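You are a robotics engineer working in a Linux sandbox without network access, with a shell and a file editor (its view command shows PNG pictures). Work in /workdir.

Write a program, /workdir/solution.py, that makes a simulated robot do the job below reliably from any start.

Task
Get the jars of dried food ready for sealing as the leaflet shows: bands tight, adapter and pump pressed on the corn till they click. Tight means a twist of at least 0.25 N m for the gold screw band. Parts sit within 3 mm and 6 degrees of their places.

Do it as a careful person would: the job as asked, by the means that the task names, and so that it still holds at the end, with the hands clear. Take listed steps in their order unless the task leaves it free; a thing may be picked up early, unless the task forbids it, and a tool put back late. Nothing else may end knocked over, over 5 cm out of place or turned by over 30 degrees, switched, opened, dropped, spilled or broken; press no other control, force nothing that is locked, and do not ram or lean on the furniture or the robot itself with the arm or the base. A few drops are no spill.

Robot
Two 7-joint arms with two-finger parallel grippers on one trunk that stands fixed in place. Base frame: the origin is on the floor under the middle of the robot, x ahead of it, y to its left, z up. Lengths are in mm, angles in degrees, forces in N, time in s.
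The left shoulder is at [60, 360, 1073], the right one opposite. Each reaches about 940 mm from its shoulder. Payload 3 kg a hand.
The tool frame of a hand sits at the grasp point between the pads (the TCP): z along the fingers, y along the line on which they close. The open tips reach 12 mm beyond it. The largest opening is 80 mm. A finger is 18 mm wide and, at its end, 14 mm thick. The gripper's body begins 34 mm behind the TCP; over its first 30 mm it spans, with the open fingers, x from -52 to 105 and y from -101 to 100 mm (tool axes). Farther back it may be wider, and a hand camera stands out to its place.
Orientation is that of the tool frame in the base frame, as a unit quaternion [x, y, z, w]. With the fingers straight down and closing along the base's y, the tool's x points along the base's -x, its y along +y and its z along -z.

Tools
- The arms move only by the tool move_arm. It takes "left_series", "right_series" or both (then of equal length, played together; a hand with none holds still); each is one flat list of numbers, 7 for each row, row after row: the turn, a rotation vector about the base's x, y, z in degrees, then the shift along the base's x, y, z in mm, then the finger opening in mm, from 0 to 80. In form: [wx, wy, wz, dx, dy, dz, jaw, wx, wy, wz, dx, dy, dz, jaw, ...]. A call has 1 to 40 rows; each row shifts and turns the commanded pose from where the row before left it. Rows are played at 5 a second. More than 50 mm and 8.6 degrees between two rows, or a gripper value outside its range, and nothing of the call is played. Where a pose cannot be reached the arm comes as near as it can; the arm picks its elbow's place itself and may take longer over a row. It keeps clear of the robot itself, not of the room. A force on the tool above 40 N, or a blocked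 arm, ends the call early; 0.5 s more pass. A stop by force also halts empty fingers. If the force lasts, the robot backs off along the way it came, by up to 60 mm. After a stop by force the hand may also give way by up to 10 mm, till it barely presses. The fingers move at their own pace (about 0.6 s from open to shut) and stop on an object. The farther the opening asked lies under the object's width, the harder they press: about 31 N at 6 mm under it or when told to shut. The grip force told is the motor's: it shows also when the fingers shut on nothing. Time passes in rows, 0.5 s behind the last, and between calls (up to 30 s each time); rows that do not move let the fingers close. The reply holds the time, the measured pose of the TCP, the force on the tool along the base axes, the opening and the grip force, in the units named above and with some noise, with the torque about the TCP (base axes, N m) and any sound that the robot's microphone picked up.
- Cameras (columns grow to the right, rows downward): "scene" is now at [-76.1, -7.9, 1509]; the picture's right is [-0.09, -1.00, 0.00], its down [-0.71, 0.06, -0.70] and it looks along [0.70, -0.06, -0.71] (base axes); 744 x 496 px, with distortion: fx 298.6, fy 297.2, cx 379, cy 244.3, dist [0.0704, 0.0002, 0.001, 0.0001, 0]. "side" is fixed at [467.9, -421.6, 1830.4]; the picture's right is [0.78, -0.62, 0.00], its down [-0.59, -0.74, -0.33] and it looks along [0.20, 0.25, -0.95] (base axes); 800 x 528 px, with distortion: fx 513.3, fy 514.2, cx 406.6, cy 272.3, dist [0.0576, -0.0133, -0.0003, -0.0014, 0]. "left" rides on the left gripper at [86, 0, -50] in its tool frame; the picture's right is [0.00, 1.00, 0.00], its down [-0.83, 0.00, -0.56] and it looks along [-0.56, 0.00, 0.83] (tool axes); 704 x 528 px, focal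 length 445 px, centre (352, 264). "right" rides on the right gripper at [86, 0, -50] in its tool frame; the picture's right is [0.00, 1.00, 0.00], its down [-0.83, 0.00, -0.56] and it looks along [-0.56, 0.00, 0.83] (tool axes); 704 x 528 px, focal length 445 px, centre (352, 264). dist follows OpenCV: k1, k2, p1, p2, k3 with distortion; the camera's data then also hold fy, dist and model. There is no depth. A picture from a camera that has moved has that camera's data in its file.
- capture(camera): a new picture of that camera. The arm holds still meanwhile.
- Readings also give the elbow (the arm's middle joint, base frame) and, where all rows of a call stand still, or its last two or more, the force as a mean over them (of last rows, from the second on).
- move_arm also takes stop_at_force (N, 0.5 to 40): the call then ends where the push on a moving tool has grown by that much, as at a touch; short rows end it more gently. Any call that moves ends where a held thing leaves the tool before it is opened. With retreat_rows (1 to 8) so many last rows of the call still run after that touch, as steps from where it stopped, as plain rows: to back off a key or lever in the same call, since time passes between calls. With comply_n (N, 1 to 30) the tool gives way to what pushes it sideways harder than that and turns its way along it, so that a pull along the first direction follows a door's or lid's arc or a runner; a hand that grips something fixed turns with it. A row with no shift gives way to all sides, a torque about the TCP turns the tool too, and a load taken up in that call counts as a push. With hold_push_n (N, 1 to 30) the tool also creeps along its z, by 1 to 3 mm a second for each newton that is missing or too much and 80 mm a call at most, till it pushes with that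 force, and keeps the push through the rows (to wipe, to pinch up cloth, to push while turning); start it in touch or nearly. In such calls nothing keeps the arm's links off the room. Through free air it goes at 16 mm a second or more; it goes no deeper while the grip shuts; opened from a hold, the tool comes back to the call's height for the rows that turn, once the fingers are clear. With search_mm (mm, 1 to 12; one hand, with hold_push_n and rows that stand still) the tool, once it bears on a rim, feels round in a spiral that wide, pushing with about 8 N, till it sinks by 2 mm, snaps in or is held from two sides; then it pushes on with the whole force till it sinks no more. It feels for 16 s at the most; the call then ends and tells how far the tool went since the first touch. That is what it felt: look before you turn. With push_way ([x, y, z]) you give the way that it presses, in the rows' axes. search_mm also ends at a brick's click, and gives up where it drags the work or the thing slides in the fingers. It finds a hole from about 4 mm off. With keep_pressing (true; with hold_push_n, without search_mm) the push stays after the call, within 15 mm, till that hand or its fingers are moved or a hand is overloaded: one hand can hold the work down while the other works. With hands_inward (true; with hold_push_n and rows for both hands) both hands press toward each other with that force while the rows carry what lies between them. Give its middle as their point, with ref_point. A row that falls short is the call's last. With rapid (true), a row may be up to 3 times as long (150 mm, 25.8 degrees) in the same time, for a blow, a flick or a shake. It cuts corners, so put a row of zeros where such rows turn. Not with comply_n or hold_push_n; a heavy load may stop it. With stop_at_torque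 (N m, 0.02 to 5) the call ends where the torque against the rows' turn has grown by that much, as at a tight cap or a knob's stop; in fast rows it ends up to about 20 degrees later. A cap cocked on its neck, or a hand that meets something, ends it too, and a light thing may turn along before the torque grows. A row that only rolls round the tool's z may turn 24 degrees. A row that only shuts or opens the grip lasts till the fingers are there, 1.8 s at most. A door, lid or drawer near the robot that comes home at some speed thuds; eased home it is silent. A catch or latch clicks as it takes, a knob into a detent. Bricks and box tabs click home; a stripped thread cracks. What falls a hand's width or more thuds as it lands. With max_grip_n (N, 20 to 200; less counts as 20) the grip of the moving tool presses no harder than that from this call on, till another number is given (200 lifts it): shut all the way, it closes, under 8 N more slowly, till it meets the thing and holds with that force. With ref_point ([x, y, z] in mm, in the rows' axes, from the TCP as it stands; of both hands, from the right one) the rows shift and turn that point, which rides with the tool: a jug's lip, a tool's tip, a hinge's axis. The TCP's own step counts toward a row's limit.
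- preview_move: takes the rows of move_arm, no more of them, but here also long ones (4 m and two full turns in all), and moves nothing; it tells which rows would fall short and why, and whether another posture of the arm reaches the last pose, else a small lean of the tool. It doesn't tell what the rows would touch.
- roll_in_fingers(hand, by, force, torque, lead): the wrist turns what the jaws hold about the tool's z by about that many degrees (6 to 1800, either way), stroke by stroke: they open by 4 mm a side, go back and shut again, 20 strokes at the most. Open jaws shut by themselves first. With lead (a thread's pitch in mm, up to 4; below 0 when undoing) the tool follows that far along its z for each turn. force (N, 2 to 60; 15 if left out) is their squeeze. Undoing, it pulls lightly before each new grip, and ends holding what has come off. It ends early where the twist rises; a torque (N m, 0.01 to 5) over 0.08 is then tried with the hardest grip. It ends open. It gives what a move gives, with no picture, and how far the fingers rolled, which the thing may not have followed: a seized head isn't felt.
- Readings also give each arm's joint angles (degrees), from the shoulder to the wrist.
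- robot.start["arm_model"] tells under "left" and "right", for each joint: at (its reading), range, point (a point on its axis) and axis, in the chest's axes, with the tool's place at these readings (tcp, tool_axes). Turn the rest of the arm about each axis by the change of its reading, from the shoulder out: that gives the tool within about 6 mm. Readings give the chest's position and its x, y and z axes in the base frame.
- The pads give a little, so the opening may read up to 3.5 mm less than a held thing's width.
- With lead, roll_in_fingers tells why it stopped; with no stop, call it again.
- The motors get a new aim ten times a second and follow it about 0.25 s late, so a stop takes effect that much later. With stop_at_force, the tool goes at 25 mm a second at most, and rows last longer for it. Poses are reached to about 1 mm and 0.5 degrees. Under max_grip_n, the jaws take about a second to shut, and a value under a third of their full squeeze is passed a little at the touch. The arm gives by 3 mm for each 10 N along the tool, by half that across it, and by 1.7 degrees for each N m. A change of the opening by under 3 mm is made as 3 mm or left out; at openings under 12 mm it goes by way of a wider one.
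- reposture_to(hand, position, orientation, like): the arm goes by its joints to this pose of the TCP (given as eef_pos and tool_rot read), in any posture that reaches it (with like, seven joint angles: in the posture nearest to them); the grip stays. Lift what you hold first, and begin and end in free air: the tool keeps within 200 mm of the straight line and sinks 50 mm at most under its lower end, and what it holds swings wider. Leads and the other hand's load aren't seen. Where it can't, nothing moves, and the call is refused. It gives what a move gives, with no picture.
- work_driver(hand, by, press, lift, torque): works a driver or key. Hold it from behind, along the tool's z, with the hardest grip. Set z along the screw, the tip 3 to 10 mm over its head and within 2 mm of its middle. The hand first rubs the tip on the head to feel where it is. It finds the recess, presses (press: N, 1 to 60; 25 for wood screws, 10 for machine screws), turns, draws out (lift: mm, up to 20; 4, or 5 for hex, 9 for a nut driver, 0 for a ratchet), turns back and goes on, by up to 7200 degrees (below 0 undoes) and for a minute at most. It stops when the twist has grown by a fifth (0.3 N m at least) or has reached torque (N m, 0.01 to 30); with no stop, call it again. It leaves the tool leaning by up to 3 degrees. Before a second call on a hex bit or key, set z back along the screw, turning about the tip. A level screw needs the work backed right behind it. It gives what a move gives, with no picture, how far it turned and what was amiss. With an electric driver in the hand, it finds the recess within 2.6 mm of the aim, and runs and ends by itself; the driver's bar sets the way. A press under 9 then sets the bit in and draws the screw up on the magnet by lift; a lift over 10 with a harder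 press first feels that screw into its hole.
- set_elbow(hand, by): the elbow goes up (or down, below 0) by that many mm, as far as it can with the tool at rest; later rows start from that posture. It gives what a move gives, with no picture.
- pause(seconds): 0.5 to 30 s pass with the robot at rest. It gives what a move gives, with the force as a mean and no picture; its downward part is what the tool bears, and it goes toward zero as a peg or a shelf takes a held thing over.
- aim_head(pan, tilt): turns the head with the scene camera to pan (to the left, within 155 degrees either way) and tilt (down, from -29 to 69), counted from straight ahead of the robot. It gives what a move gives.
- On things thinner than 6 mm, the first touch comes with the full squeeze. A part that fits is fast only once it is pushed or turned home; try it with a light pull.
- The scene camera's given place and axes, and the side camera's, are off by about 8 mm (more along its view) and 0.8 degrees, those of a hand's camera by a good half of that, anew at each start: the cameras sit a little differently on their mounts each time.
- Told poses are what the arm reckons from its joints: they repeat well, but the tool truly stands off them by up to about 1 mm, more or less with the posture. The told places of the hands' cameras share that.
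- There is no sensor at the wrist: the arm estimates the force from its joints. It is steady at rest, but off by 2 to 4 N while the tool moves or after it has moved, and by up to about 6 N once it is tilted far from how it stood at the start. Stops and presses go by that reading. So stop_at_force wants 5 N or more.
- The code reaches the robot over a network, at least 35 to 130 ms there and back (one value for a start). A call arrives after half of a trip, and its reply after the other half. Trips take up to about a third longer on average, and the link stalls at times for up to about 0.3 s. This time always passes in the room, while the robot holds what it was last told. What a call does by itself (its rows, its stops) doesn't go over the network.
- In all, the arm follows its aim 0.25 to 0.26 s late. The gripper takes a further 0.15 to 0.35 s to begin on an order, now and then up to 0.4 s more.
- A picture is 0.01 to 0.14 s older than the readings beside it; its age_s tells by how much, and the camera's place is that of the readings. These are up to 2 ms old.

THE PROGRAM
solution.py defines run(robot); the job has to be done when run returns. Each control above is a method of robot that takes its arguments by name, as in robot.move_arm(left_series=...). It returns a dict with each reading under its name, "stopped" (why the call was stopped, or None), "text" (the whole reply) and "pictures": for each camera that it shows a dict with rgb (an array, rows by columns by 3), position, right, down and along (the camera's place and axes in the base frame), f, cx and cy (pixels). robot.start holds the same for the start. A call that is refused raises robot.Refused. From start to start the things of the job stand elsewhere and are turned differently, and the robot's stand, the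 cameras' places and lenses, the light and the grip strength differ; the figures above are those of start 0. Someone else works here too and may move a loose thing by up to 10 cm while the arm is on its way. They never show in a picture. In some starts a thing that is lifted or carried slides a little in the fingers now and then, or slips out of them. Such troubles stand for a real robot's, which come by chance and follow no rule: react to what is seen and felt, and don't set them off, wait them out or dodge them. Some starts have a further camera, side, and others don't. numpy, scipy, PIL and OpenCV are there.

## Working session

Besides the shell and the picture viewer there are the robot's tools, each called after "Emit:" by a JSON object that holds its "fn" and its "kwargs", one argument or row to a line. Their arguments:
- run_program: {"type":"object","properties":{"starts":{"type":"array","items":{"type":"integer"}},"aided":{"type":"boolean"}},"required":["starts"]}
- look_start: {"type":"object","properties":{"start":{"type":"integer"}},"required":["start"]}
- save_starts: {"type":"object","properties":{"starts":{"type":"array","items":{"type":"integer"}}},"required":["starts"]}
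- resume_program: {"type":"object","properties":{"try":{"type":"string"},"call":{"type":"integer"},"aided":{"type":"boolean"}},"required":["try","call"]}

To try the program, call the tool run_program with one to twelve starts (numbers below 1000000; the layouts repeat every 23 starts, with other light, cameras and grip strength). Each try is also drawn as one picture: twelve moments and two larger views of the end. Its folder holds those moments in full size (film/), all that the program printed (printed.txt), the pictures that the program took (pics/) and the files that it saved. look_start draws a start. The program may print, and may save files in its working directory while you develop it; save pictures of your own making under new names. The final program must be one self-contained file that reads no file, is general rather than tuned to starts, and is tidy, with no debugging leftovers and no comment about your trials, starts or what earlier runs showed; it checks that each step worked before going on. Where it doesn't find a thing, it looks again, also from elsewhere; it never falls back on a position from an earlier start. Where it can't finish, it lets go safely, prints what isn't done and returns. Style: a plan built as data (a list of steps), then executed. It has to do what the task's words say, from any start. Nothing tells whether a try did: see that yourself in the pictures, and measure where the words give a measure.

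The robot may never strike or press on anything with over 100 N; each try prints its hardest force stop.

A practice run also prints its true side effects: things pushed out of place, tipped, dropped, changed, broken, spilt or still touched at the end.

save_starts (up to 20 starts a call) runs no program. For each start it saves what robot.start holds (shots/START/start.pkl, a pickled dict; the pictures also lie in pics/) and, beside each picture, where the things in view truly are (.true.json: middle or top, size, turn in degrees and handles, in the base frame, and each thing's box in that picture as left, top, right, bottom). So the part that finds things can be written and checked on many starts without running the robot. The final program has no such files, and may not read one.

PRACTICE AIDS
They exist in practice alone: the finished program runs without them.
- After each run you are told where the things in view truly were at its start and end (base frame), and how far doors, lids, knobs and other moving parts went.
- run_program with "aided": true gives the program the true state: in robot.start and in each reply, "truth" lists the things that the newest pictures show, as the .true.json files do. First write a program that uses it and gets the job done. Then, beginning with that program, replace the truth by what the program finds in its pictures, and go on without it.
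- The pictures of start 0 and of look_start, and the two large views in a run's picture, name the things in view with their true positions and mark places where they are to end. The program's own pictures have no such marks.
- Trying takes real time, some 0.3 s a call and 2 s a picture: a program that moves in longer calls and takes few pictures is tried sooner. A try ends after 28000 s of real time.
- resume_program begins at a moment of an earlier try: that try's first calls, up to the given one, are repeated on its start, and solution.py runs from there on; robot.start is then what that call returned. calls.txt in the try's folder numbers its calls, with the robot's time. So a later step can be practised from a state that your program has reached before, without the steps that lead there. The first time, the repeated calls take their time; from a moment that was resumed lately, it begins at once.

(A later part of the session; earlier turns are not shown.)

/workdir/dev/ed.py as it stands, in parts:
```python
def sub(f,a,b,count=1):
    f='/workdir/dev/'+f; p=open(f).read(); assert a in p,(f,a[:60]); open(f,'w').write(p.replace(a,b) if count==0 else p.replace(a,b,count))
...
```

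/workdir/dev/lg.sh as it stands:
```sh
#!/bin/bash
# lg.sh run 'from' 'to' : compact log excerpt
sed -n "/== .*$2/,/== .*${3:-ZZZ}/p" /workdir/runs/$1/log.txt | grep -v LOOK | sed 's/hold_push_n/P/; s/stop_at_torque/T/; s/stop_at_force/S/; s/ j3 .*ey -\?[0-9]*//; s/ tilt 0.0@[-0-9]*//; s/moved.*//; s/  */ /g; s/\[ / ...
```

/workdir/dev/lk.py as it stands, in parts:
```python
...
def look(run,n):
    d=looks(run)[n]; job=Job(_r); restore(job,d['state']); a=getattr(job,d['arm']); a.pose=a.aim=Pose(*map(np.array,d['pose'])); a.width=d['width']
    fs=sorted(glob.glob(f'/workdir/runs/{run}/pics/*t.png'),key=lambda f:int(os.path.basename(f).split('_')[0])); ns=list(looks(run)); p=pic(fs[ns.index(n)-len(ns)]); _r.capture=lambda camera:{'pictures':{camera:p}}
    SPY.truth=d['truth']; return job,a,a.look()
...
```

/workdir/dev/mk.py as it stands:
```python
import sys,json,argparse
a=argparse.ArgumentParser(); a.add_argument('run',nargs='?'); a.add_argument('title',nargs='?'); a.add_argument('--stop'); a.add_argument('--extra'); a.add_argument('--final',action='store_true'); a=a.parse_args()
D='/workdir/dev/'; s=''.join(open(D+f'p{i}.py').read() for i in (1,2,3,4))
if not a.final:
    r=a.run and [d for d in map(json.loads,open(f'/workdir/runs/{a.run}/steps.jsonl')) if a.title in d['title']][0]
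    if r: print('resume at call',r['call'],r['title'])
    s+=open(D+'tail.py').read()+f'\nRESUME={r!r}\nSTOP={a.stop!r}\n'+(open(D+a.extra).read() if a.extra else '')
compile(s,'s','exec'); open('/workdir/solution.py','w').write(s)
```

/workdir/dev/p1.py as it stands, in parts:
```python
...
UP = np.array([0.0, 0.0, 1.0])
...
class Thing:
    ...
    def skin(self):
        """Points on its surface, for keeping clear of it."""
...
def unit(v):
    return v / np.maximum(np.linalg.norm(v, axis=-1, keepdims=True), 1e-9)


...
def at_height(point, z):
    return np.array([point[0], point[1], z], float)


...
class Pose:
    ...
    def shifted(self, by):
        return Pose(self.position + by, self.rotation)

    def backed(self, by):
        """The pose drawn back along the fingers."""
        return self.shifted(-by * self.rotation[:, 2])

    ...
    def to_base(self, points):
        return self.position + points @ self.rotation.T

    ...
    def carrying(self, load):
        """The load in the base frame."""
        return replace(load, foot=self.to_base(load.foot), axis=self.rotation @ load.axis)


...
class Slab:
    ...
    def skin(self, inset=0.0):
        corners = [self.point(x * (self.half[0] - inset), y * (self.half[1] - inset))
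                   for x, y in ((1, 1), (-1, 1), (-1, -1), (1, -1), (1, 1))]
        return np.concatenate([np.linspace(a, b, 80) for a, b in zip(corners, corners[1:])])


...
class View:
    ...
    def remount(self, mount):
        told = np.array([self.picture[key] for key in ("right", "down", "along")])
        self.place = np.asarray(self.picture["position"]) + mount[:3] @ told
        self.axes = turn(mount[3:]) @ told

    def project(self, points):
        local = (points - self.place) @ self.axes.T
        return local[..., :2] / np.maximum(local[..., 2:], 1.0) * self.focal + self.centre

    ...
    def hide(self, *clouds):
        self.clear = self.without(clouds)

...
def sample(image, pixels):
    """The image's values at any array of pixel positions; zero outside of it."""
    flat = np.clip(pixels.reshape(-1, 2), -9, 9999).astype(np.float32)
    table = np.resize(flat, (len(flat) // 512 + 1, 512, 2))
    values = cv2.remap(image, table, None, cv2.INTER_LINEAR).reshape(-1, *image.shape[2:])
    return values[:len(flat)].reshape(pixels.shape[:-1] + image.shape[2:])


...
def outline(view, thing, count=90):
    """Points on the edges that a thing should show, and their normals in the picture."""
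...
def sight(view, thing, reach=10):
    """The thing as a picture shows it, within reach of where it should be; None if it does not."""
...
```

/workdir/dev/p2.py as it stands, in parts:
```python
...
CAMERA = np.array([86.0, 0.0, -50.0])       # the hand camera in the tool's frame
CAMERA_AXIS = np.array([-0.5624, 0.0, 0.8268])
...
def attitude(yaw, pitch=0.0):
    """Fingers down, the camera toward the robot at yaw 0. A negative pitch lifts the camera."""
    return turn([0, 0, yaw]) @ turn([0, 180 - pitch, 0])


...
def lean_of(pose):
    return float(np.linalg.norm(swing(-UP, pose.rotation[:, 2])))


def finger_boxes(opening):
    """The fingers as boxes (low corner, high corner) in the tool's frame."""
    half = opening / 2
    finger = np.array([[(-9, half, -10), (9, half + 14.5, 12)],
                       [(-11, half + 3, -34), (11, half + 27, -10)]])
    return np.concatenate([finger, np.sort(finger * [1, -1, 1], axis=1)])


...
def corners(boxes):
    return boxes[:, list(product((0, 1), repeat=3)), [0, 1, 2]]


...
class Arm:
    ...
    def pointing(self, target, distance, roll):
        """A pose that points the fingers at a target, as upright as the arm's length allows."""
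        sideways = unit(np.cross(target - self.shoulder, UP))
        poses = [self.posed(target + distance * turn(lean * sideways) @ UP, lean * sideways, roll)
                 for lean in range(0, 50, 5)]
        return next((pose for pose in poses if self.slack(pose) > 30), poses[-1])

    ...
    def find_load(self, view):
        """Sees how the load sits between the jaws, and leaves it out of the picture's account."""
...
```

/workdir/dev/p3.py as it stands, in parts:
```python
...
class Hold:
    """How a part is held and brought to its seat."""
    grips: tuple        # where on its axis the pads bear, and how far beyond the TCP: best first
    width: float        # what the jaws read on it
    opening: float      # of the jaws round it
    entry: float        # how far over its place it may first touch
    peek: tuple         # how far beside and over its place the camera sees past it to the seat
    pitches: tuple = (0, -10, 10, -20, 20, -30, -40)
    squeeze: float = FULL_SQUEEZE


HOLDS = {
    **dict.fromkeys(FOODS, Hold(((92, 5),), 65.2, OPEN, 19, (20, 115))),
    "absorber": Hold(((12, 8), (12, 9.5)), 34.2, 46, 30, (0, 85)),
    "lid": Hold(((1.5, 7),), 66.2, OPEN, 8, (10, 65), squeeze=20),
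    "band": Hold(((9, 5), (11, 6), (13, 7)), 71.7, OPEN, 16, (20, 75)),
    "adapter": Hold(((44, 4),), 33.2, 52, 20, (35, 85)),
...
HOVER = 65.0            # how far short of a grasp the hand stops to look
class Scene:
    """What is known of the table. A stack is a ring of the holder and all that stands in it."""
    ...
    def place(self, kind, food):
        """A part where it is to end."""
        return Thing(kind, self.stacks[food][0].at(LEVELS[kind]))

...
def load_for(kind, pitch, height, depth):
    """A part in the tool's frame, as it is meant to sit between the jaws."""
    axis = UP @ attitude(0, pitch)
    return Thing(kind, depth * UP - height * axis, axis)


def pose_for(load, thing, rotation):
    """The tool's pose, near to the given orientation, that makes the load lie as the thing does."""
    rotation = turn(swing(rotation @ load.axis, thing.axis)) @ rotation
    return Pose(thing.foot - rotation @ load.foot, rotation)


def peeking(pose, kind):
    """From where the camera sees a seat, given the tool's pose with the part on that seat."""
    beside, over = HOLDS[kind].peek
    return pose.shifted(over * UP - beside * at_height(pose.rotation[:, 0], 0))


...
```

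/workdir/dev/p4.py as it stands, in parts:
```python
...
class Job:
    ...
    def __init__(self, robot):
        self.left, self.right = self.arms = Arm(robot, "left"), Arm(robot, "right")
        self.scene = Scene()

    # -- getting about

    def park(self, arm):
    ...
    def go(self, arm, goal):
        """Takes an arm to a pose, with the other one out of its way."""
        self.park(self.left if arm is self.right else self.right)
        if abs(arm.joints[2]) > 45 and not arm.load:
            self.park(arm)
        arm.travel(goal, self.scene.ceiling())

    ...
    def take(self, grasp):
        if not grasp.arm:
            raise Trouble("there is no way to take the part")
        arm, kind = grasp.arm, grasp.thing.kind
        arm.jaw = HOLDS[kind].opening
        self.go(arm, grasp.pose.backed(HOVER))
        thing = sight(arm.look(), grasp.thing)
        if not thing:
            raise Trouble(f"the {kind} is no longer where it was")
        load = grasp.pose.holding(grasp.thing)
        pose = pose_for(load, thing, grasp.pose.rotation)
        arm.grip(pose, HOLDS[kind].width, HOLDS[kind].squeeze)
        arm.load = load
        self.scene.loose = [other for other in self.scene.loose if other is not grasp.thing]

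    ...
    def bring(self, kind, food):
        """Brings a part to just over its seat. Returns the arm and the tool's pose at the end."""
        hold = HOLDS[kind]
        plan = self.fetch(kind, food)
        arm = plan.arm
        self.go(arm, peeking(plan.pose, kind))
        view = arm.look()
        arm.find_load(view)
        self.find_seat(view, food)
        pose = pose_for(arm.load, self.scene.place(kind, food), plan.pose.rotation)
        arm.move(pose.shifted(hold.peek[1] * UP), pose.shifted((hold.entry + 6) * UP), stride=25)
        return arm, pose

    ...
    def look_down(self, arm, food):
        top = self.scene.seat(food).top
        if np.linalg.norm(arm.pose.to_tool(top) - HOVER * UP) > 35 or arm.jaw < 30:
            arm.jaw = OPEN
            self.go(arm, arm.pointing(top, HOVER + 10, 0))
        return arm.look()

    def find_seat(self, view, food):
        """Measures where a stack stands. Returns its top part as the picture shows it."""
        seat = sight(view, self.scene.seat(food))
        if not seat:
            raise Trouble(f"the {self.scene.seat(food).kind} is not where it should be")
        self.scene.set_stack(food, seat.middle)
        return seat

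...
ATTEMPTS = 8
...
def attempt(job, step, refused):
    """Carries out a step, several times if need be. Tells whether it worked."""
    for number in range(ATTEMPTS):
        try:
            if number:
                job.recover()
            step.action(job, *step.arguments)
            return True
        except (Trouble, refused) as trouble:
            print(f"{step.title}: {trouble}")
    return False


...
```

View /workdir/dev/a.png

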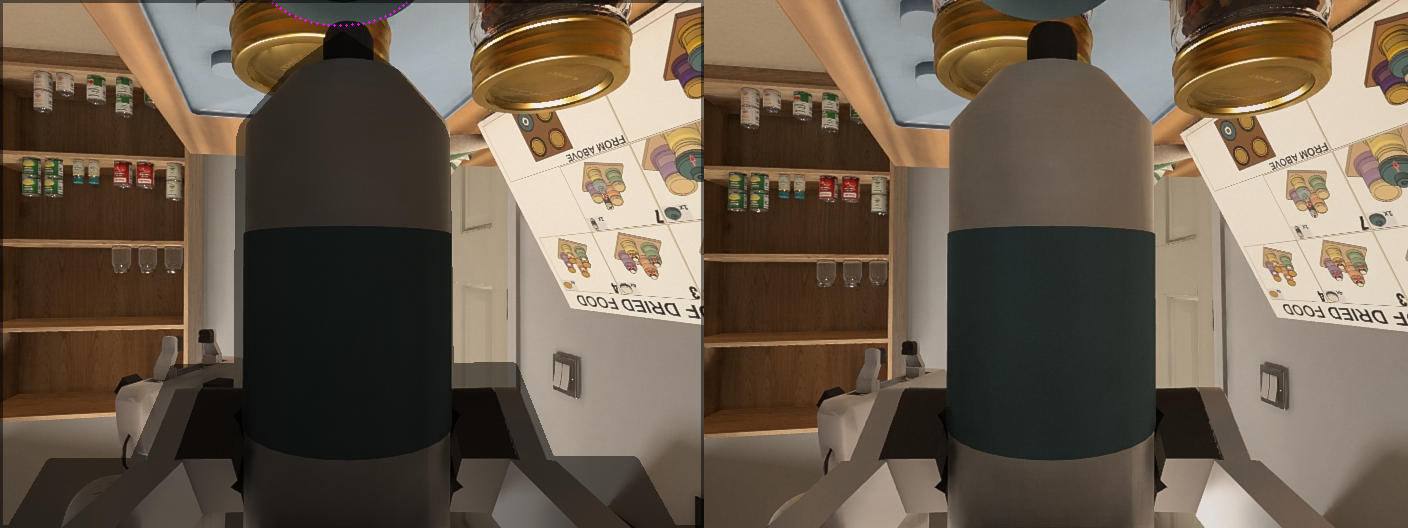

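```bash
cd /workdir/dev; cat > t.py <<'E'
from lk import *
job,a,v=look('041_start12',505)
seat=job.scene.seat('corn'); place=job.scene.place('pump','corn')
def vis(pose,load):
    R=pose.rotation
    p=dict(v.picture); p['position']=pose.to_base(CAMERA); p['right']=R@[0,1,0]; p['down']=R@[-.8268,0,-.5624]; p['along']=R@CAMERA_AXIS
    v.picture=p; v.remount(a.mount); v.clear=np.pad(np.ones(np.array(v.hue.shape)-6,np.float32),3)
    v.hide(*pose.to_base(corners(finger_boxes(39)))); v.hide(pose.carrying(load).skin())
    pts,_=outline(v,seat); return (sample(v.clear,v.project(pts))>.99).mean()
offs=[(0,0,22),(20,0,22),(40,0,22),(60,0,22),(0,40,22),(30,40,22),(60,40,22),(60,60,22),(80,60,22),(100,70,22)]
print(offs)
for pitch in (25,35,45,55):
  for g in ((80,3),(88,3),(60,3)):
    load=load_for('pump',pitch,*g); pose=pose_for(load,place,attitude(0))
    x=unit(at_height(pose.rotation[:,0],0)); y=pose.rotation[:,1]
    print(pitch,g,round(lean_of(pose)),[round(vis(pose.shifted(o*UP+b*x+s*y),load),2) for b,s,o in offs])
E
python t.py; grep -h -A1 'load.*pump' ../runs/03[37]*/log.txt ../runs/041*/log.txt | grep -v '^--' | cut -c1-120 | awk 'NR%2{printf "%s %s |",$5,$6;next}1' | sort | uniq | head -40
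```

```text
[(0, 0, 22), (20, 0, 22), (40, 0, 22), (60, 0, 22), (0, 40, 22), (30, 40, 22), (60, 40, 22), (60, 60, 22), (80, 60, 22), (100, 70, 22)]
25 (80, 3) 25 [np.float64(0.71), np.float64(0.31), np.float64(0.28), np.float64(0.26), np.float64(0.81), np.float64(0.77), np.float64(0.64), np.float64(0.92), np.float64(0.89), np.float64(0.89)]
25 (88, 3) 25 [np.float64(0.67), np.float64(0.26), np.float64(0.23), np.float64(0.26), np.float64(0.8), np.float64(0.74), np.float64(0.63), np.float64(0.92), np.float64(0.89), np.float64(0.88)]
25 (60, 3) 25 [np.float64(0.8), np.float64(0.46), np.float64(0.31), np.float64(0.27), np.float64(0.84), np.float64(0.91), np.float64(0.68), np.float64(0.95), np.float64(0.92), np.float64(0.91)]
35 (80, 3) 35 [np.float64(0.7), np.float64(0.31), np.float64(0.16), np.float64(0.21), np.float64(0.74), np.float64(0.73), np.float64(0.62), np.float64(0.89), np.float64(0.92), np.float64(0.91)]
35 (88, 3) 35 [np.float64(0.59), np.float64(0.27), np.float64(0.13), np.float64(0.17), np.float64(0.67), np.float64(0.7), np.float64(0.57), np.float64(0.85), np.float64(0.91), np.float64(0.9)]
35 (60, 3) 35 [np.float64(0.78), np.float64(0.64), np.float64(0.26), np.float64(0.31), np.float64(0.78), np.float64(0.87), np.float64(0.83), np.float64(1.0), np.float64(0.95), np.float64(0.94)]
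45 (80, 3) 45 [np.float64(0.47), np.float64(0.49), np.float64(0.12), np.float64(0.13), np.float64(0.5), np.float64(0.76), np.float64(0.58), np.float64(0.81), np.float64(0.82), np.float64(0.94)]
45 (88, 3) 45 [np.float64(0.17), np.float64(0.38), np.float64(0.09), np.float64(0.1), np.float64(0.21), np.float64(0.68), np.float64(0.51), np.float64(0.76), np.float64(0.78), np.float64(0.86)]
45 (60, 3) 45 [np.float64(0.73), np.float64(0.73), np.float64(0.39), np.float64(0.24), np.float64(0.73), np.float64(0.81), np.float64(0.86), np.float64(0.89), np.float64(1.0), np.float64(1.0)]
55 (80, 3) 55 [np.float64(0.08), np.float64(0.44), np.float64(0.21), np.float64(0.09), np.float64(0.08), np.float64(0.68), np.float64(0.65), np.float64(0.75), np.float64(0.78), np.float64(0.82)]
55 (88, 3) 55 [np.float64(0.0), np.float64(0.03), np.float64(0.06), np.float64(0.05), np.float64(0.0), np.float64(0.44), np.float64(0.56), np.float64(0.72), np.float64(0.72), np.float64(0.75)]
55 (60, 3) 55 [np.float64(0.68), np.float64(0.72), np.float64(0.65), np.float64(0.37), np.float64(0.68), np.float64(0.75), np.float64(0.81), np.float64(0.81), np.float64(0.85), np.float64(0.9)]
1. ] |   sight adapter [624.8  44.2 864.7] tilt 0.0@110 e0.88 c0.54  moved [-0.4 -0.1  0. ]
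3.1] pitch |   sight adapter [ 724.4 -181.5  864.7] tilt 0.0@101 e0.91 c0.79  moved [ 0.1 -1.9  0. ]
3.7] pitch |   sight adapter [ 582.2 -202.   864.7] tilt 0.0@86 e0.77 c0.41  moved [-0.9 -1.7  0. ]
4.3] pitch |   sight adapter [645.8 -12.  864.7] tilt 0.0@109 e0.98 c0.82  moved [-0.7 -1.5  0. ]
7. ] |   sight adapter [627.4 -89.1 864.7] tilt 0.0@120 e0.71 c0.04  moved [ 0.7 -1.6  0. ]
9.1] pitch |   sight adapter [ 629.8 -156.7  864.7] tilt 0.0@165 e0.97 c0.74  moved [-1.2 -2.2  0. ]
] pitch |   sight NONE adapter [645.4  -9.8 864.7] None
] pitch |   sight adapter [ 635.9 -133.6  864.7] tilt 0.0@77 e1.08 c0.79  moved [-1.4 -2.1  0. ]
pitch -33.5 |   sight adapter [ 592.  -201.3  864.7] tilt 0.0@67 e1.04 c0.50  moved [-0.2 -2.5  0. ]
pitch -43.9 |   sight adapter [620.9 -81.2 864.7] tilt 0.0@141 e0.87 c0.55  moved [-0.4 -0.2  0. ]
pitch -44.1 |   sight adapter [ 642.5 -121.   864.7] tilt 0.0@106 e0.92 c0.40  moved [ 1.3 -0.8  0. ]
pitch -44.1 |   sight adapter [ 645.2 -119.6  864.7] tilt 0.0@107 e0.91 c0.75  moved [ 0.4 -0.6  0. ]
pitch -44.3 |   sight adapter [ 582.8 -220.8  865.9] tilt 0.4@122 e0.93 c0.58  moved [-0.1  1.4  1.2]
pitch -53.2 |   sight NONE adapter [645.6  -9.7 864.7] None
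pitch -53.3 |   sight NONE adapter [645.4  -9.9 864.7] None
pitch -53.3 |   sight NONE adapter [645.6  -9.8 864.7] None
pitch -53.4 |   sight NONE adapter [645.5  -9.7 864.7] None
pitch -53.4 |   sight NONE adapter [645.6  -9.5 864.7] None
pitch -53.4 |   sight NONE adapter [645.6  -9.8 864.7] None
pitch -53.5 |   sight NONE adapter [644.7  -9.2 864.7] None
pitch -54.2 |   sight adapter [575.6 -13.4 864.7] tilt 0.0@44 e0.67 c0.25  moved [-0.3 -0.9  0. ]
```

```bash
cd /workdir/dev; cat ed.py; cat > e.py <<'E'
from ed import *
sub('p3.py','''def peeking(pose, kind):
    """From where the camera sees a seat, given the tool's pose with the part on that seat."""
    beside, over = HOLDS[kind].peek
    return pose.shifted(over * UP - beside * at_height(pose.rotation[:, 0], 0))
''','''def peeking(pose, kind, aside=0.0):
    """From where the camera sees a seat, given the tool's pose with the part on that seat."""
    beyond, over = HOLDS[kind].peek
    return pose.shifted(at_height(pose.rotation @ [abs(aside) - beyond, aside, 0], over))
''')
sub('p3.py','# how far beside and over its place','# how far beyond and over its place')
sub('p4.py','''        self.go(arm, peeking(plan.pose, kind))
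        view = arm.look()
        arm.find_load(view)
        self.find_seat(view, food)
''','''        aside = max((peeking(plan.pose, kind, by) for by in (60, -60)), key=arm.slack)
        for peek in (peeking(plan.pose, kind), aside):
            self.go(arm, peek)
            view = arm.look()
            arm.find_load(view)
            if sight(view, self.scene.seat(food)):
                break
        self.find_seat(view, food)
''')
sub('p4.py','''        self.scene = Scene()

''','''        self.scene = Scene()
        self.vantage = 0    # grows as a step keeps failing: close looks are then taken from elsewhere

''')
sub('p4.py','self.go(arm, grasp.pose.backed(HOVER))','self.go(arm, grasp.pose.backed(HOVER + 20 * self.vantage))')
sub('p4.py','arm.pointing(top, HOVER + 10, 0))','arm.pointing(top, HOVER + 10, 40 * self.vantage * (-1) ** self.vantage))')
sub('p4.py','''    for number in range(ATTEMPTS):
        try:
''','''    for number in range(ATTEMPTS):
        job.vantage = number // 2
        try:
''')
E
python e.py && python mk.py
```

```text
def sub(f,a,b,count=1):
    f='/workdir/dev/'+f; p=open(f).read(); assert a in p,(f,a[:60]); open(f,'w').write(p.replace(a,b) if count==0 else p.replace(a,b,count))
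def between(f,a,z,b):
    """replaces from a up to (not including) z"""
    f='/workdir/dev/'+f; p=open(f).read(); i=p.index(a); j=p.index(z,i+1) if z else len(p); open(f,'w').write(p[:i]+b+p[j:])
```

Emit:
{"fn": "run_program", "kwargs": {
  "starts": [12,17,18,19,21],
  "aided": true
}}

```text
start 12: the program ran to its end; ended at 852 s after 424 calls; force stops 0; side effects: none; picture: runs/042_start12/film.png
truly, at the start (base frame, mm): jar holder middle [757.0, -74.0, 758.0], turned -177.0 degrees; jar of dried corn middle [592.0, 140.0, 793.0], turned -91.0 degrees; oxygen absorber middle [568.0, 320.0, 752.0], turned -123.0 degrees; gold jar lid middle [593.0, -268.0, 758.0], turned -91.0 degrees; jar of dried peas middle [594.0, 240.0, 793.0], turned -91.0 degrees; oxygen absorber middle [654.0, 344.0, 752.0], turned -91.0 degrees; gold jar lid middle [590.0, -368.0, 758.0], turned -91.0 degrees; jar of dried carrots middle [696.0, 138.0, 793.0], turned -91.0 degrees; oxygen absorber middle [716.0, 359.0, 752.0], turned -13.0 degrees; gold jar lid middle [697.0, -271.0, 758.0], turned -91.0 degrees; jar of dried beets middle [698.0, 238.0, 793.0], turned -91.0 degrees; oxygen absorber middle [784.0, 254.0, 752.0], turned -96.0 degrees; gold jar lid middle [694.0, -371.0, 758.0], turned -91.0 degrees; gold screw band middle [588.0, -468.0, 753.0], turned -91.0 degrees; gold screw band middle [692.0, -471.0, 753.0], turned -91.0 degrees; gold screw band middle [808.0, -396.0, 753.0], turned -20.0 degrees
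truly, at the end (base frame, mm): jar holder middle [705.0, -63.0, 758.0], turned -178.0 degrees; jar of dried corn middle [645.0, -11.0, 808.0], turned -110.0 degrees; oxygen absorber middle [645.0, -11.0, 835.0], turned -163.0 degrees; gold jar lid middle [649.0, -125.0, 857.0], turned -110.0 degrees; jar of dried peas middle [761.0, -7.0, 808.0], turned 111.0 degrees; oxygen absorber middle [762.0, -122.0, 835.0], turned 151.0 degrees; gold jar lid middle [646.0, -11.0, 857.0], turned -64.0 degrees; jar of dried carrots middle [763.0, -122.0, 808.0], turned -70.0 degrees; oxygen absorber middle [648.0, -125.0, 835.0], turned 35.0 degrees; gold jar lid middle [763.0, -121.0, 857.0], turned -172.0 degrees; jar of dried beets middle [649.0, -125.0, 808.0], turned -179.0 degrees; oxygen absorber middle [762.0, -7.0, 835.0], turned -154.0 degrees; gold jar lid middle [761.0, -7.0, 857.0], turned -59.0 degrees; gold screw band middle [649.0, -125.0, 852.0], turned -25.0 degrees; gold screw band middle [761.0, -7.0, 852.0], turned 5.0 degrees; gold screw band middle [763.0, -122.0, 852.0], turned 126.0 degrees
The jars are ready for sealing.

start 17: the program ran to its end; ended at 1408 s after 606 calls; force stops 0; side effects: none; picture: runs/042_start17/film.png
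truly, at the start (base frame, mm): jar holder middle [620.0, -68.0, 758.0], turned -176.0 degrees; jar of dried corn middle [591.0, 135.0, 793.0], turned -90.0 degrees; oxygen absorber middle [576.0, 312.0, 752.0], turned 160.0 degrees; gold jar lid middle [602.0, -277.0, 758.0], turned -87.0 degrees; jar of dried peas middle [605.0, 229.0, 793.0], turned -6.0 degrees; oxygen absorber middle [634.0, 317.0, 752.0], turned 99.0 degrees; gold jar lid middle [608.0, -377.0, 758.0], turned -87.0 degrees; jar of dried carrots middle [695.0, 135.0, 793.0], turned -90.0 degrees; oxygen absorber middle [776.0, 281.0, 752.0], turned -176.0 degrees; gold jar lid middle [706.0, -271.0, 758.0], turned -87.0 degrees; jar of dried beets middle [695.0, 235.0, 793.0], turned -90.0 degrees; oxygen absorber middle [837.0, 338.0, 752.0], turned -155.0 degrees; gold jar lid middle [711.0, -371.0, 758.0], turned -87.0 degrees; gold screw band middle [613.0, -476.0, 753.0], turned -87.0 degrees; gold screw band middle [717.0, -470.0, 753.0], turned -87.0 degrees; gold screw band middle [826.0, -384.0, 753.0], turned -132.0 degrees
truly, at the end (base frame, mm): jar holder middle [620.0, -68.0, 758.0], turned -176.0 degrees; jar of dried corn middle [560.0, -18.0, 808.0], turned -110.0 degrees; oxygen absorber middle [560.0, -19.0, 835.0], turned 120.0 degrees; gold jar lid middle [566.0, -133.0, 857.0], turned 171.0 degrees; jar of dried peas middle [674.0, -11.0, 808.0], turned 37.0 degrees; oxygen absorber middle [680.0, -124.0, 835.0], turned 107.0 degrees; gold jar lid middle [560.0, -18.0, 857.0], turned -77.0 degrees; jar of dried carrots middle [681.0, -124.0, 808.0], turned 88.0 degrees; oxygen absorber middle [674.0, -12.0, 835.0], turned -152.0 degrees; gold jar lid middle [681.0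, -124.0, 857.0], turned 178.0 degrees; jar of dried beets middle [566.0, -133.0, 808.0], turned 179.0 degrees; oxygen absorber middle [566.0, -133.0, 835.0], turned 54.0 degrees; gold jar lid middle [674.0, -11.0, 857.0], turned -113.0 degrees; gold screw band middle [681.0, -124.0, 852.0], turned 76.0 degrees; gold screw band middle [674.0, -11.0, 852.0], turned -39.0 degrees; gold screw band middle [566.0, -133.0, 852.0], turned 2.0 degrees
press the pump into the adapter: the fingers met something on their way in
press the pump into the adapter: the fingers met something on their way in
press the pump into the adapter: the fingers met something on their way in
press the pump into the adapter: the fingers met something on their way in
press the pump into the adapter: the fingers met something on their way in
press the pump into the adapter: the fingers met something on their way in
press the pump into the adapter: the fingers met something on their way in
press the pump into the adapter: the fingers met something on their way in
Not done: press the pump into the adapter

start 18: the program ran to its end; ended at 861 s after 415 calls; force stops 0; side effects: none; picture: runs/042_start18/film.png
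truly, at the start (base frame, mm): jar holder middle [767.0, -93.0, 758.0], turned -90.0 degrees; jar of dried corn middle [664.0, 116.0, 793.0], turned -78.0 degrees; oxygen absorber middle [619.0, 330.0, 752.0], turned 168.0 degrees; gold jar lid middle [641.0, -275.0, 758.0], turned -90.0 degrees; jar of dried peas middle [631.0, 209.0, 793.0], turned -166.0 degrees; oxygen absorber middle [679.0, 328.0, 752.0], turned -78.0 degrees; gold jar lid middle [641.0, -375.0, 758.0], turned -90.0 degrees; jar of dried carrots middle [766.0, 137.0, 793.0], turned -78.0 degrees; oxygen absorber middle [752.0, 366.0, 752.0], turned -23.0 degrees; gold jar lid middle [745.0, -275.0, 758.0], turned -90.0 degrees; jar of dried beets middle [745.0, 235.0, 793.0], turned -78.0 degrees; oxygen absorber middle [832.0, 301.0, 752.0], turned -67.0 degrees; gold jar lid middle [745.0, -375.0, 758.0], turned -90.0 degrees; gold screw band middle [641.0, -475.0, 753.0], turned -90.0 degrees; gold screw band middle [745.0, -475.0, 753.0], turned -90.0 degrees; gold screw band middle [840.0, -426.0, 753.0], turned 173.0 degrees
truly, at the end (base frame, mm): jar holder middle [695.0, -84.0, 758.0], turned -91.0 degrees; jar of dried corn middle [639.0, -142.0, 808.0], turned -59.0 degrees; oxygen absorber middle [756.0, -29.0, 835.0], turned -176.0 degrees; gold jar lid middle [754.0, -143.0, 857.0], turned -113.0 degrees; jar of dried peas middle [642.0, -26.0, 808.0], turned 130.0 degrees; oxygen absorber middle [638.0, -142.0, 835.0], turned -80.0 degrees; gold jar lid middle [639.0, -142.0, 857.0], turned -70.0 degrees; jar of dried carrots middle [756.0, -29.0, 808.0], turned 167.0 degrees; oxygen absorber middle [753.0, -143.0, 835.0], turned 174.0 degrees; gold jar lid middle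 [756.0, -29.0, 857.0], turned -104.0 degrees; jar of dried beets middle [753.0, -143.0, 808.0], turned 93.0 degrees; oxygen absorber middle [642.0, -26.0, 835.0], turned -110.0 degrees; gold jar lid middle [642.0, -26.0, 857.0], turned -105.0 degrees; gold screw band middle [753.0, -143.0, 852.0], turned -29.0 degrees; gold screw band middle [756.0, -29.0, 852.0], turned 40.0 degrees; gold screw band middle [642.0, -26.0, 852.0], turned -107.0 degrees
The jars are ready for sealing.

start 19: the program ran to its end; ended at 1163 s after 540 calls; force stops 0; side effects: none; picture: runs/042_start19/film.png
truly, at the start (base frame, mm): jar holder middle [730.0, -70.0, 758.0], turned -80.0 degrees; jar of dried corn middle [641.0, 135.0, 793.0], turned -90.0 degrees; oxygen absorber middle [612.0, 317.0, 752.0], turned -34.0 degrees; gold jar lid middle [641.0, -275.0, 758.0], turned -90.0 degrees; jar of dried peas middle [641.0, 235.0, 793.0], turned -90.0 degrees; oxygen absorber middle [700.0, 340.0, 752.0], turned -90.0 degrees; gold jar lid middle [641.0, -375.0, 758.0], turned -90.0 degrees; jar of dried carrots middle [756.0, 131.0, 793.0], turned -112.0 degrees; oxygen absorber middle [822.0, 316.0, 752.0], turned -121.0 degrees; gold jar lid middle [745.0, -275.0, 758.0], turned -90.0 degrees; jar of dried beets middle [745.0, 235.0, 793.0], turned -90.0 degrees; oxygen absorber middle [889.0, 319.0, 752.0], turned 79.0 degrees; gold jar lid middle [745.0, -375.0, 758.0], turned -90.0 degrees; gold screw band middle [641.0, -475.0, 753.0], turned -90.0 degrees; gold screw band middle [745.0, -475.0, 753.0], turned -90.0 degrees; gold screw band middle [848.0, -460.0, 753.0], turned 5.0 degrees
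truly, at the end (base frame, mm): jar holder middle [701.0, -70.0, 758.0], turned -80.0 degrees; jar of dried corn middle [658.0, -137.0, 808.0], turned 104.0 degrees; oxygen absorber middle [751.0, -3.0, 835.0], turned -98.0 degrees; gold jar lid middle [770.0, -115.0, 857.0], turned -10.0 degrees; jar of dried peas middle [638.0, -23.0, 808.0], turned -156.0 degrees; oxygen absorber middle [638.0, -22.0, 835.0], turned -75.0 degrees; gold jar lid middle [658.0, -137.0, 857.0], turned -60.0 degrees; jar of dried carrots middle [751.0, -3.0, 808.0], turned 144.0 degrees; oxygen absorber middle [658.0, -137.0, 835.0], turned 159.0 degrees; gold jar lid middle [751.0, -3.0, 857.0], turned -56.0 degrees; jar of dried beets middle [770.0, -115.0, 808.0], turned 80.0 degrees; oxygen absorber middle [770.0, -115.0, 835.0], turned 18.0 degrees; gold jar lid middle [638.0, -23.0, 857.0], turned -106.0 degrees; gold screw band middle [751.0, -3.0, 852.0], turned 70.0 degrees; gold screw band middle [638.0, -23.0, 852.0], turned -36.0 degrees; gold screw band middle [770.0, -115.0, 852.0], turned 178.0 degrees
stand the peas in the holder: the peas is no longer where it was
screw a band on the beets: the band is not to be seen on the jar
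screw a band on the beets: the band is not to be seen on the jar
press the pump into the adapter: the pump slipped out of the fingers
press the pump into the adapter: the pump slipped out of the fingers
The jars are ready for sealing.

start 21: the program ran to its end; ended at 1792 s after 956 calls; force stops 0; side effects: sealing band0 is still touched; picture: runs/042_start21/film.png
truly, at the start (base frame, mm): jar holder middle [663.0, -117.0, 758.0], turned -85.0 degrees; jar of dried corn middle [591.0, 85.0, 793.0], turned -90.0 degrees; oxygen absorber middle [512.0, 161.0, 748.0], turned -11.0 degrees; gold jar lid middle [586.0, -329.0, 758.0], turned -88.0 degrees; jar of dried peas middle [591.0, 185.0, 793.0], turned -90.0 degrees; oxygen absorber middle [555.0, 317.0, 752.0], turned 20.0 degrees; gold jar lid middle [590.0, -429.0, 758.0], turned -88.0 degrees; jar of dried carrots middle [695.0, 85.0, 793.0], turned -90.0 degrees; oxygen absorber middle [717.0, 318.0, 752.0], turned 78.0 degrees; gold jar lid middle [690.0, -325.0, 758.0], turned -88.0 degrees; jar of dried beets middle [695.0, 185.0, 793.0], turned -90.0 degrees; oxygen absorber middle [787.0, 227.0, 752.0], turned 35.0 degrees; gold jar lid middle [694.0, -425.0, 758.0], turned -88.0 degrees; gold screw band middle [593.0, -529.0, 753.0], turned -88.0 degrees; gold screw band middle [718.0, -520.0, 753.0], turned -53.0 degrees; gold screw band middle [817.0, -525.0, 753.0], turned 93.0 degrees
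truly, at the end (base frame, mm): jar holder middle [663.0, -117.0, 758.0], turned -85.0 degrees; jar of dried corn middle [613.0, -178.0, 808.0], turned 169.0 degrees; oxygen absorber middle [613.0, -179.0, 835.0], turned -140.0 degrees; gold jar lid middle [729.0, -169.0, 857.0], turned -169.0 degrees; jar of dried peas middle [602.0, -65.0, 808.0], turned -123.0 degrees; oxygen absorber middle [728.0, -169.0, 835.0], turned -163.0 degrees; gold jar lid middle [613.0, -179.0, 857.0], turned -9.0 degrees; jar of dried carrots middle [719.0, -54.0, 808.0], turned -170.0 degrees; oxygen absorber middle [718.0, -54.0, 835.0], turned 128.0 degrees; gold jar lid middle [719.0, -54.0, 857.0], turned -158.0 degrees; jar of dried beets middle [729.0, -169.0, 808.0], turned 110.0 degrees; oxygen absorber middle [598.0, -61.0, 835.0], turned 24.0 degrees; gold jar lid middle [602.0, -65.0, 857.0], turned -101.0 degrees; gold screw band middle [529.0, -557.0, 1038.0], turned -15.0 degrees; gold screw band middle [602.0, -65.0, 856.0], turned -152.0 degrees; gold screw band middle [817.0, -525.0, 753.0], turned 93.0 degrees
screw a band on the peas: the band is not to be seen on the jar
screw a band on the peas: the band does not go down to its seat
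Not to be seen: band
screw a band on the peas: the band does not go down to its seat
Not to be seen: band
screw a band on the peas: the band does not go down to its seat
Not to be seen: band
screw a band on the peas: the band does not go down to its seat
Not to be seen: band
screw a band on the peas: the lid is not where it should be
Not to be seen: band
screw a band on the peas: the band does not go down to its seat
Not to be seen: band
screw a band on the peas: the band does not go down to its seat
take the hands clear: there is no room to set the band down
Not to be seen: band
take the hands clear: there is no room to set the band down
Not to be seen: band
take the hands clear: there is no room to set the band down
Not to be seen: band
take the hands clear: there is no room to set the band down
Not to be seen: band
take the hands clear: there is no room to set the band down
Not to be seen: band
take the hands clear: there is no room to set the band down
Not to be seen: band
take the hands clear: there is no room to set the band down
Not to be seen: band
take the hands clear: there is no room to set the band down
Not done: screw a band on the peas; screw a band on the carrots; screw a band on the beets; press the adapter on the corn; press the pump into the adapter
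```

```bash
cd /workdir/dev; ./lg.sh 042_start17 'pump' | head -32; echo; ./lg.sh 042_start21 'band on the peas' | head -50
```

```text
== press the pump into the adapter (call 395)
 grasp inf None
 grasp 98 ('left', ([634. , 184.4, 764.6]), 'lean 35 roll 90')
 grasp inf None
 grasp 98 ('right', ([647.5, -324.8, 764.6]), 'lean 45 roll -76')
 grasp inf None
 #396 760s r move17 [530. -511.4 1038. ] F [0 -1 0] Tz 0.11 w 51.5 
 #397 767s l move27 [938.3 221.5 803.5] F [4 1 0] Tz -0.09 w 0.0 
 #398 768s l move3 S=5 [940. 221.8 791.2] F [2 -1 0] Tz 0.07 w 0.0 
 #399 771s l move11 S=20 [910.8 218.5 788.3] F [2 -1 -1] Tz 0.04 w 0.0 
 #400 773s l move6 [897.8 217.1 803.4] F [4 -1 0] Tz 0.16 w 0.0 
 #401 774s l move2 [897.8 217.2 803.3] F [4 -1 0] Tz 0.17 w 80.0 
 #402 776s l move4 [856.6 212.2 852.5] F [2 -2 -1] Tz 0.01 w 80.0 
 #403 784s l move40 [723.4 134.5 1039. ] F [0 0 -1] Tz 0.04 w 80.0 
 #404 786s l move2 [719.3 130.4 1039.8] F [-1 1 0] Tz 0.00 w 80.0 
 #406 790s l move17 [644. 237.1 1039.7] F [-1 1 0] Tz 0.00 w 80.0 
 #408 794s l move17 [756.7 303.5 1039.9] F [0 0 0] Tz -0.08 w 80.0 
 #410 796s l move7 [612.9 228.1 1033.1] F [-1 0 -1] Tz -0.12 w 80.0 
 survey left False stan1.2 pump1.1[897.2 208.9 760.2]@97
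 grasp inf None
 grasp 98 ('left', ([634. , 184.4, 764.6]), 'lean 35 roll 90')
 grasp inf None
 grasp 98 ('right', ([647.5, -324.8, 764.6]), 'lean 45 roll -76')
 grasp inf None
 #412 814s l move18 [915.1 218.6 802.4] F [2 -1 -1] Tz 0.17 w 0.0 
 #413 815s l move3 S=5 [914.9 218.7 788.9] F [2 -1 -2] Tz 0.12 w 0.0 
 #414 818s l move13 S=20 [880.7 213.9 790.9] F [6 1 4] Tz -0.05 w 0.0 
 #415 820s l move6 [869. 213.3 804.5] F [1 -1 -1] Tz -0.01 w 0.0 
 #416 822s l move2 [868.9 213.3 804.4] F [1 -1 -1] Tz -0.01 w 80.0 
 #417 823s l move4 [836.1 208.8 861.2] F [1 0 -1] Tz -0.11 w 80.0 
 #418 832s l move40 [718.6 131. 1040.8] F [0 2 -1] Tz 0.21 w 80.0 
 #419 833s l move1 [718.5 130.8 1040.6] F [0 1 0] Tz 0.19 w 80.0 

== screw a band on the peas (call 238)
 grasp 19 ('right', ([718.1, -519.2, 752.9]), 'lean 0 roll 89')
 #239 453s r move14 [717.6 -519.1 823. ] F [0 1 0] Tz 0.14 w 80.0 
 sight band [717. -518.8 751.1] tilt 0.3@-49 e0.90 c1.00 err [-1. 1.2 -1.9] 
 #241 456s r move15 S=8 [716.8 -518.3 756.8] F [0 1 0] Tz 0.00 w 80.0 
 #242 458s r move2 max_grip_n=200 [716.8 -518.3 756.8] F [0 1 0] Tz 0.00 w 71.7 
 #243 459s r move2 max_grip_n=200 [716.8 -518.3 756.8] F [1 1 0] Tz 0.01 w 71.7 
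 #244 464s r move19 [615.7 -49.1 932.7] F [-1 1 0] Tz 0.12 w 71.7 
 load [1.3 0.2 4.1] pitch -0.8 band [614.7 -49.9 928.1] tilt 0.9@57 e0.94 c0.50 err [-0.3 1.1 -0.9]
 sight lid [603.1 -64.1 857.2] e0.86 c1.00 err [0.1 0.9 0.2] 
 sight lid [603.1 -64.1 857.2] e0.86 c1.00 err [0.1 0.9 0.2] 
 #246 465s r move4 [603.6 -63.7 877.4] F [0 1 -1] Tz -0.05 w 71.7 
 #247 466s r move3 S=6 [604.3 -63.4 869.8] F [-1 0 4] Tz -0.01 w 71.7 
 #248 467s r move2 [603.6 -63.5 869.8] F [-1 0 2] Tz -0.13 w 71.7 
 #249 468s r move1 S=6 [603.6 -63.1 864.1] F [0 1 -1] Tz -0.08 w 71.7 
 load [-1.5 0.3 9.5] pitch 0.2 band [604.4 -61.7 854.1] tilt 0.6@-119 e0.70 c0.10 err [1.4 3.3 -5.9]
 #251 469s r move2 [603.5 -62.9 865. ] F [0 1 0] Tz -0.10 w 80.0 
 #252 471s r move4 [603.2 -63.3 929.6] F [0 2 -1] Tz -0.07 w 80.0 
 band None
 !! TROUBLE the band is not to be seen on the jar
 #254 475s r move15 [670.8 -124.8 1053.8] F [0 3 0] Tz -0.02 w 80.0 
 holder [664. -116. 759.] 6 0.39
 sight band [597.7 -56.7 851.5] e0.62 c0.09 err [-4.3 4.3 -9.5] 
 sight lid [611.9 -179.1 857.2] e1.03 c0.90 err [-1.1 -0.1 0.2] 
 sight lid [718.6 -53.4 857.2] e0.99 c1.00 err [-0.4 0.6 0.2] 
 sight lid [728.5 -169.3 857.2] e1.01 c0.70 err [-0.5 -0.3 0.2] 
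 holder_under [664.2 -114.6 759. ] 4.5 4
 #256 480s r move19 [530.2 -555.4 1040.1] F [0 0 -1] Tz -0.15 w 80.0 
 #257 484s l move21 [713.8 88. 1039.5] F [0 0 1] Tz 0.05 w 39.4 
 #259 488s l move17 [645.5 200. 1039.7] F [-1 0 1] Tz -0.01 w 39.4 
 #261 492s l move16 [761.7 258.7 1039.6] F [-1 -1 2] Tz -0.12 w 39.4 
 #263 494s l move7 [614. 182.9 1032.6] F [-1 0 1] Tz -0.14 w 39.4 
 survey left False stan1.2 pump1.1[950.6 280.4 760.2]@-88
 #265 502s l move15 [530.2 325.4 1039.3] F [-1 -1 1] Tz -0.03 w 39.4 
 #266 507s r move20 [744.6 -316.9 1039.7] F [1 1 -1] Tz 0.07 w 80.0 
 #268 511s r move17 [642.1 -398.6 1039.7] F [0 0 0] Tz -0.02 w 80.0 
 #270 515s r move17 [732. -492.6 1039.6] F [0 1 0] Tz -0.05 w 80.0 
 #272 517s r move7 [610.1 -413.9 1032.6] F [0 2 1] Tz 0.00 w 80.0 
 survey right False adap1.1 band1.0 band0.9
 #274 525s r move13 [602.7 -61.5 934.9] F [0 0 -1] Tz -0.02 w 80.0 
 band None
 grasp 29 ('right', ([593.9, -528.3, 752.9]), 'lean 0 roll -77')
 #276 532s r move21 [593.6 -528.5 823.9] F [1 1 0] Tz 0.08 w 80.0 
 sight band [593.6 -528.9 751.6] tilt 0.3@93 e0.87 c1.00 err [0.6 0.1 -1.4] 
 #278 536s r move15 S=8 [593.5 -528.2 758.1] F [1 1 0] Tz 0.09 w 80.0 
 #279 538s r move2 max_grip_n=200 [593.5 -528.2 758.1] F [1 1 0] Tz 0.09 w 72.0 
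 #280 539s r move2 max_grip_n=200 [593.5 -528.2 758.1] F [1 1 0] Tz 0.09 w 72.0 
 #281 543s r move20 [615.4 -46.3 932.6] F [1 0 0] Tz -0.07 w 72.0 
 load [-0.8 0.2 5.2] pitch -0.8 band [615.7 -45.5 926.9] tilt 0.6@29 e0.87 c0.61 err [-0.3 0.5 -0.1]
 sight NONE lid [602.6 -62. 857.2] None
```

```bash
cd /workdir/dev; ./lg.sh 042_start19 'band on the beets' 'adapter' | grep -v 'move[0-9]* \[' | head -70; grep -h '   band ' ../runs/04[12]*/log.txt | awk '{for(i=1;i<=NF;i++) if($i ~ /^e[01]\./) print $i}' | sort | uniq -c | tr '\n' ' '
```

```text
== screw a band on the beets (call 330)
 grasp 45 ('right', ([847.9, -458.6, 752.9]), 'lean 10 roll 2')
 sight band [848.6 -459. 752.9] e0.88 c1.00 err [0.6 1. -0.1] 
 #333 672s r move15 S=8 [848.1 -460. 762.3] F [2 -1 -3] Tz -0.13 w 79.9 
 #334 674s r move2 max_grip_n=200 [848.1 -460.1 762.3] F [2 -1 -3] Tz -0.13 w 71.7 
 #335 675s r move2 max_grip_n=200 [848.1 -460.1 762.3] F [2 -1 -3] Tz -0.12 w 71.7 
 load [0.8 -0. 8. ] pitch -10.2 band [784.5 -100.2 926.4] tilt 0.1@-63 e0.76 c0.38 err [0.5 0.8 1.4]
 sight lid [772.4 -115.7 857.2] e0.83 c1.00 err [0.4 1.3 0.2] 
 sight lid [772.4 -115.7 857.2] e0.83 c1.00 err [0.4 1.3 0.2] 
 #339 682s r move3 S=6 [772.3 -116.3 876.5] F [0 -3 -2] Tz 0.05 w 71.7 row 3 (right): TOUCH as was asked; the command
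 #341 684s r move2 S=6 [772.2 -115.4 876.5] F [-2 -3 -3] Tz -0.08 w 71.7 row 2 (right): TOUCH as was asked; the command
 #343 686s r move2 S=6 [771.9 -116.7 876.3] F [1 -4 -2] Tz -0.04 w 71.7 row 2 (right): TOUCH as was asked; the command
 #345 688s r move2 S=6 [772.4 -115.3 871.2] F [0 -2 1] Tz 0.09 w 71.4 
 load [0.8 -0. 8. ] pitch -10.2 band [772.8 -114.9 862.7] tilt 0.2@78 e0.76 c0.38 err [-0.2 1.1 0.7]
 band None
 !! TROUBLE the band is not to be seen on the jar
 holder [704. -68. 759.] 12 0.39
 sight band [638.1 -22.6 851.5] e0.90 c0.11 err [0.1 0.4 -0.5] 
 sight lid [657.1 -135.9 857.2] e1.05 c0.75 err [-0.9 0.1 0.2] 
 sight band [750.9 -3. 851.5] e0.94 c0.33 err [-0.1 -0. -0.5] 
 sight band [767.3 -113.7 851.5] e0.83 c0.81 err [-0.7 1.3 -9.5] 
 holder_under [703.3 -68.8 759. ] 9.8 4
 survey left False stan1.1 pump1.2[843.7 241.8 764.6]@17
 survey right False adap1.1 abso0.8
 band band [770.3 -114.9 851.5] e0.63 c0.11 err [2.3 0.1 -9.5]
 band band [770.3 -115. 851.5] e0.63 c0.10 err [2.3 0. -9.5]
 #374 756s r move15 S=8 [770.5 -115.3 857.8] F [0 -2 -2] Tz -0.08 w 79.9 
 #375 758s r move2 max_grip_n=200 [770.5 -115.2 857.6] F [0 -2 -2] Tz -0.10 w 71.7 
 #376 758s r move2 max_grip_n=200 [770.5 -115.2 857.6] F [0 -2 -2] Tz -0.10 w 71.7 
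 #377 767s r move40 P=8 T=0.75 [770.1 -115.4 857.3] F [0 -4 7] Tz -0.03 w 71.7 
 twist ('b', 270, 8) 0.06
 band None
 !! TROUBLE the band is not to be seen on the jar
 holder [704. -68. 759.] 12 0.4
 sight band [637.9 -22.7 851.5] e0.88 c0.11 err [-0.1 0.3 -0.5] 
 sight lid [656.9 -136. 857.2] e1.06 c0.75 err [-1.1 -0. 0.2] 
 sight band [750.7 -3.2 851.5] e0.96 c0.30 err [-0.3 -0.2 -0.5] 
 sight band [770.3 -115.9 851.5] e0.71 c0.46 err [-0.7 2.1 -9.5] 
 holder_under [704. -69.4 759. ] 9.8 4
 survey left False stan1.1 pump1.2[843.7 241.7 764.6]@17
 survey right False adap1.0
 band band [771. -116.8 860.3] tilt 17.9@-107 e0.83 c0.52 err [0. 1.2 -0.7]
 band band [771.3 -116.8 860. ] tilt 18.3@-107 e0.89 c0.62 err [0.3 1.2 -1. ]
 grasp 27 ('right', ([771.3, -116.8, 860. ]), 'lean 18 roll -14')
 sight band [771.6 -115.1 860. ] tilt 18.3@-110 e0.71 c0.09 err [0.6 2.9 -1. ] 
 #407 841s r move20 S=8 [771.9 -116.6 864.8] F [1 1 -1] Tz -0.01 w 79.9 
 #408 843s r move2 max_grip_n=200 [771.8 -116.6 864.8] F [0 0 -1] Tz -0.01 w 71.4 
 #409 844s r move2 max_grip_n=200 [771.8 -116.6 864.8] F [1 1 -1] Tz -0.01 w 71.4 
 load [1.1 0. 3.4] pitch -2.2 band [779.8 -99.7 928.3] tilt 2.3@65 e0.86 c0.52 err [0.8 1.3 -0.7]
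 sight lid [771.6 -113.3 857.2] e0.81 c1.00 err [0.6 0.7 0.2] 
 sight lid [771.6 -113.3 857.2] e0.81 c1.00 err [0.6 0.7 0.2] 
 #413 849s r move3 S=6 [772.4 -112.3 865.6] F [1 -2 -2] Tz 0.04 w 71.4 
 load [1.3 0.1 3.2] pitch -2.2 band [771.7 -113.3 861.9] tilt 0.2@95 e0.86 c0.14 err [0.7 1.7 -0.1]
 band band [770.7 -113.7 856.3] e0.84 c0.11 err [-0.3 1.3 0.3]
 #419 860s r move15 S=8 [770.8 -114.1 860.4] F [0 -1 -1] Tz 0.03 w 79.9 
 #420 862s r move2 max_grip_n=200 [771. -113.9 860.6] F [0 -4 -1] Tz 0.06 w 71.4 
 #421 863s r move2 max_grip_n=200 [771. -113.9 860.6] F [0 -4 -1] Tz 0.05 w 71.4 
 #422 872s r move40 P=8 T=0.75 [770.7 -114.2 854.8] F [0 -5 6] Tz -0.10 w 71.1 
 twist ('b', 270, 8) -0.06
 band band [770.6 -114.7 851.5] e0.75 c0.10 err [-0.4 0.3 -0.5]
 #428 884s r move15 S=8 [770.9 -115.4 856.2] F [1 -2 -2] Tz -0.04 w 79.9 
 #429 886s r move2 max_grip_n=200 [770.8 -115.3 855.7] F [1 -2 -2] Tz -0.02 w 70.7 
 #430 887s r move2 max_grip_n=200 [770.8 -115.3 855.7] F [1 -2 -2] Tz -0.02 w 70.7 
 #431 891s r move16 P=24 T=0.75 [769.4 -115.8 854.4] F [7 -9 26] Tz 0.50 w 70.7 
 twist ('b', 30, 24, 8) 0.55
 #437 900s r move3 S=8 [771.1 -114.4 872.3] F [0 -3 3] Tz -0.02 w 55.8 
== press the adapter on the corn (call 438)
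      3 e0.63       1 e0.70       1 e0.72       2 e0.73       2 e0.74       6 e0.75       1 e0.76       4 e0.77       2 e0.78      12 e0.79       2 e0.80       9 e0.81       4 e0.82       4 e0.83       5 e0.84       4 e0.86       1 e0.87       2 e0.89       1 e0.91       1 e0.93 
```

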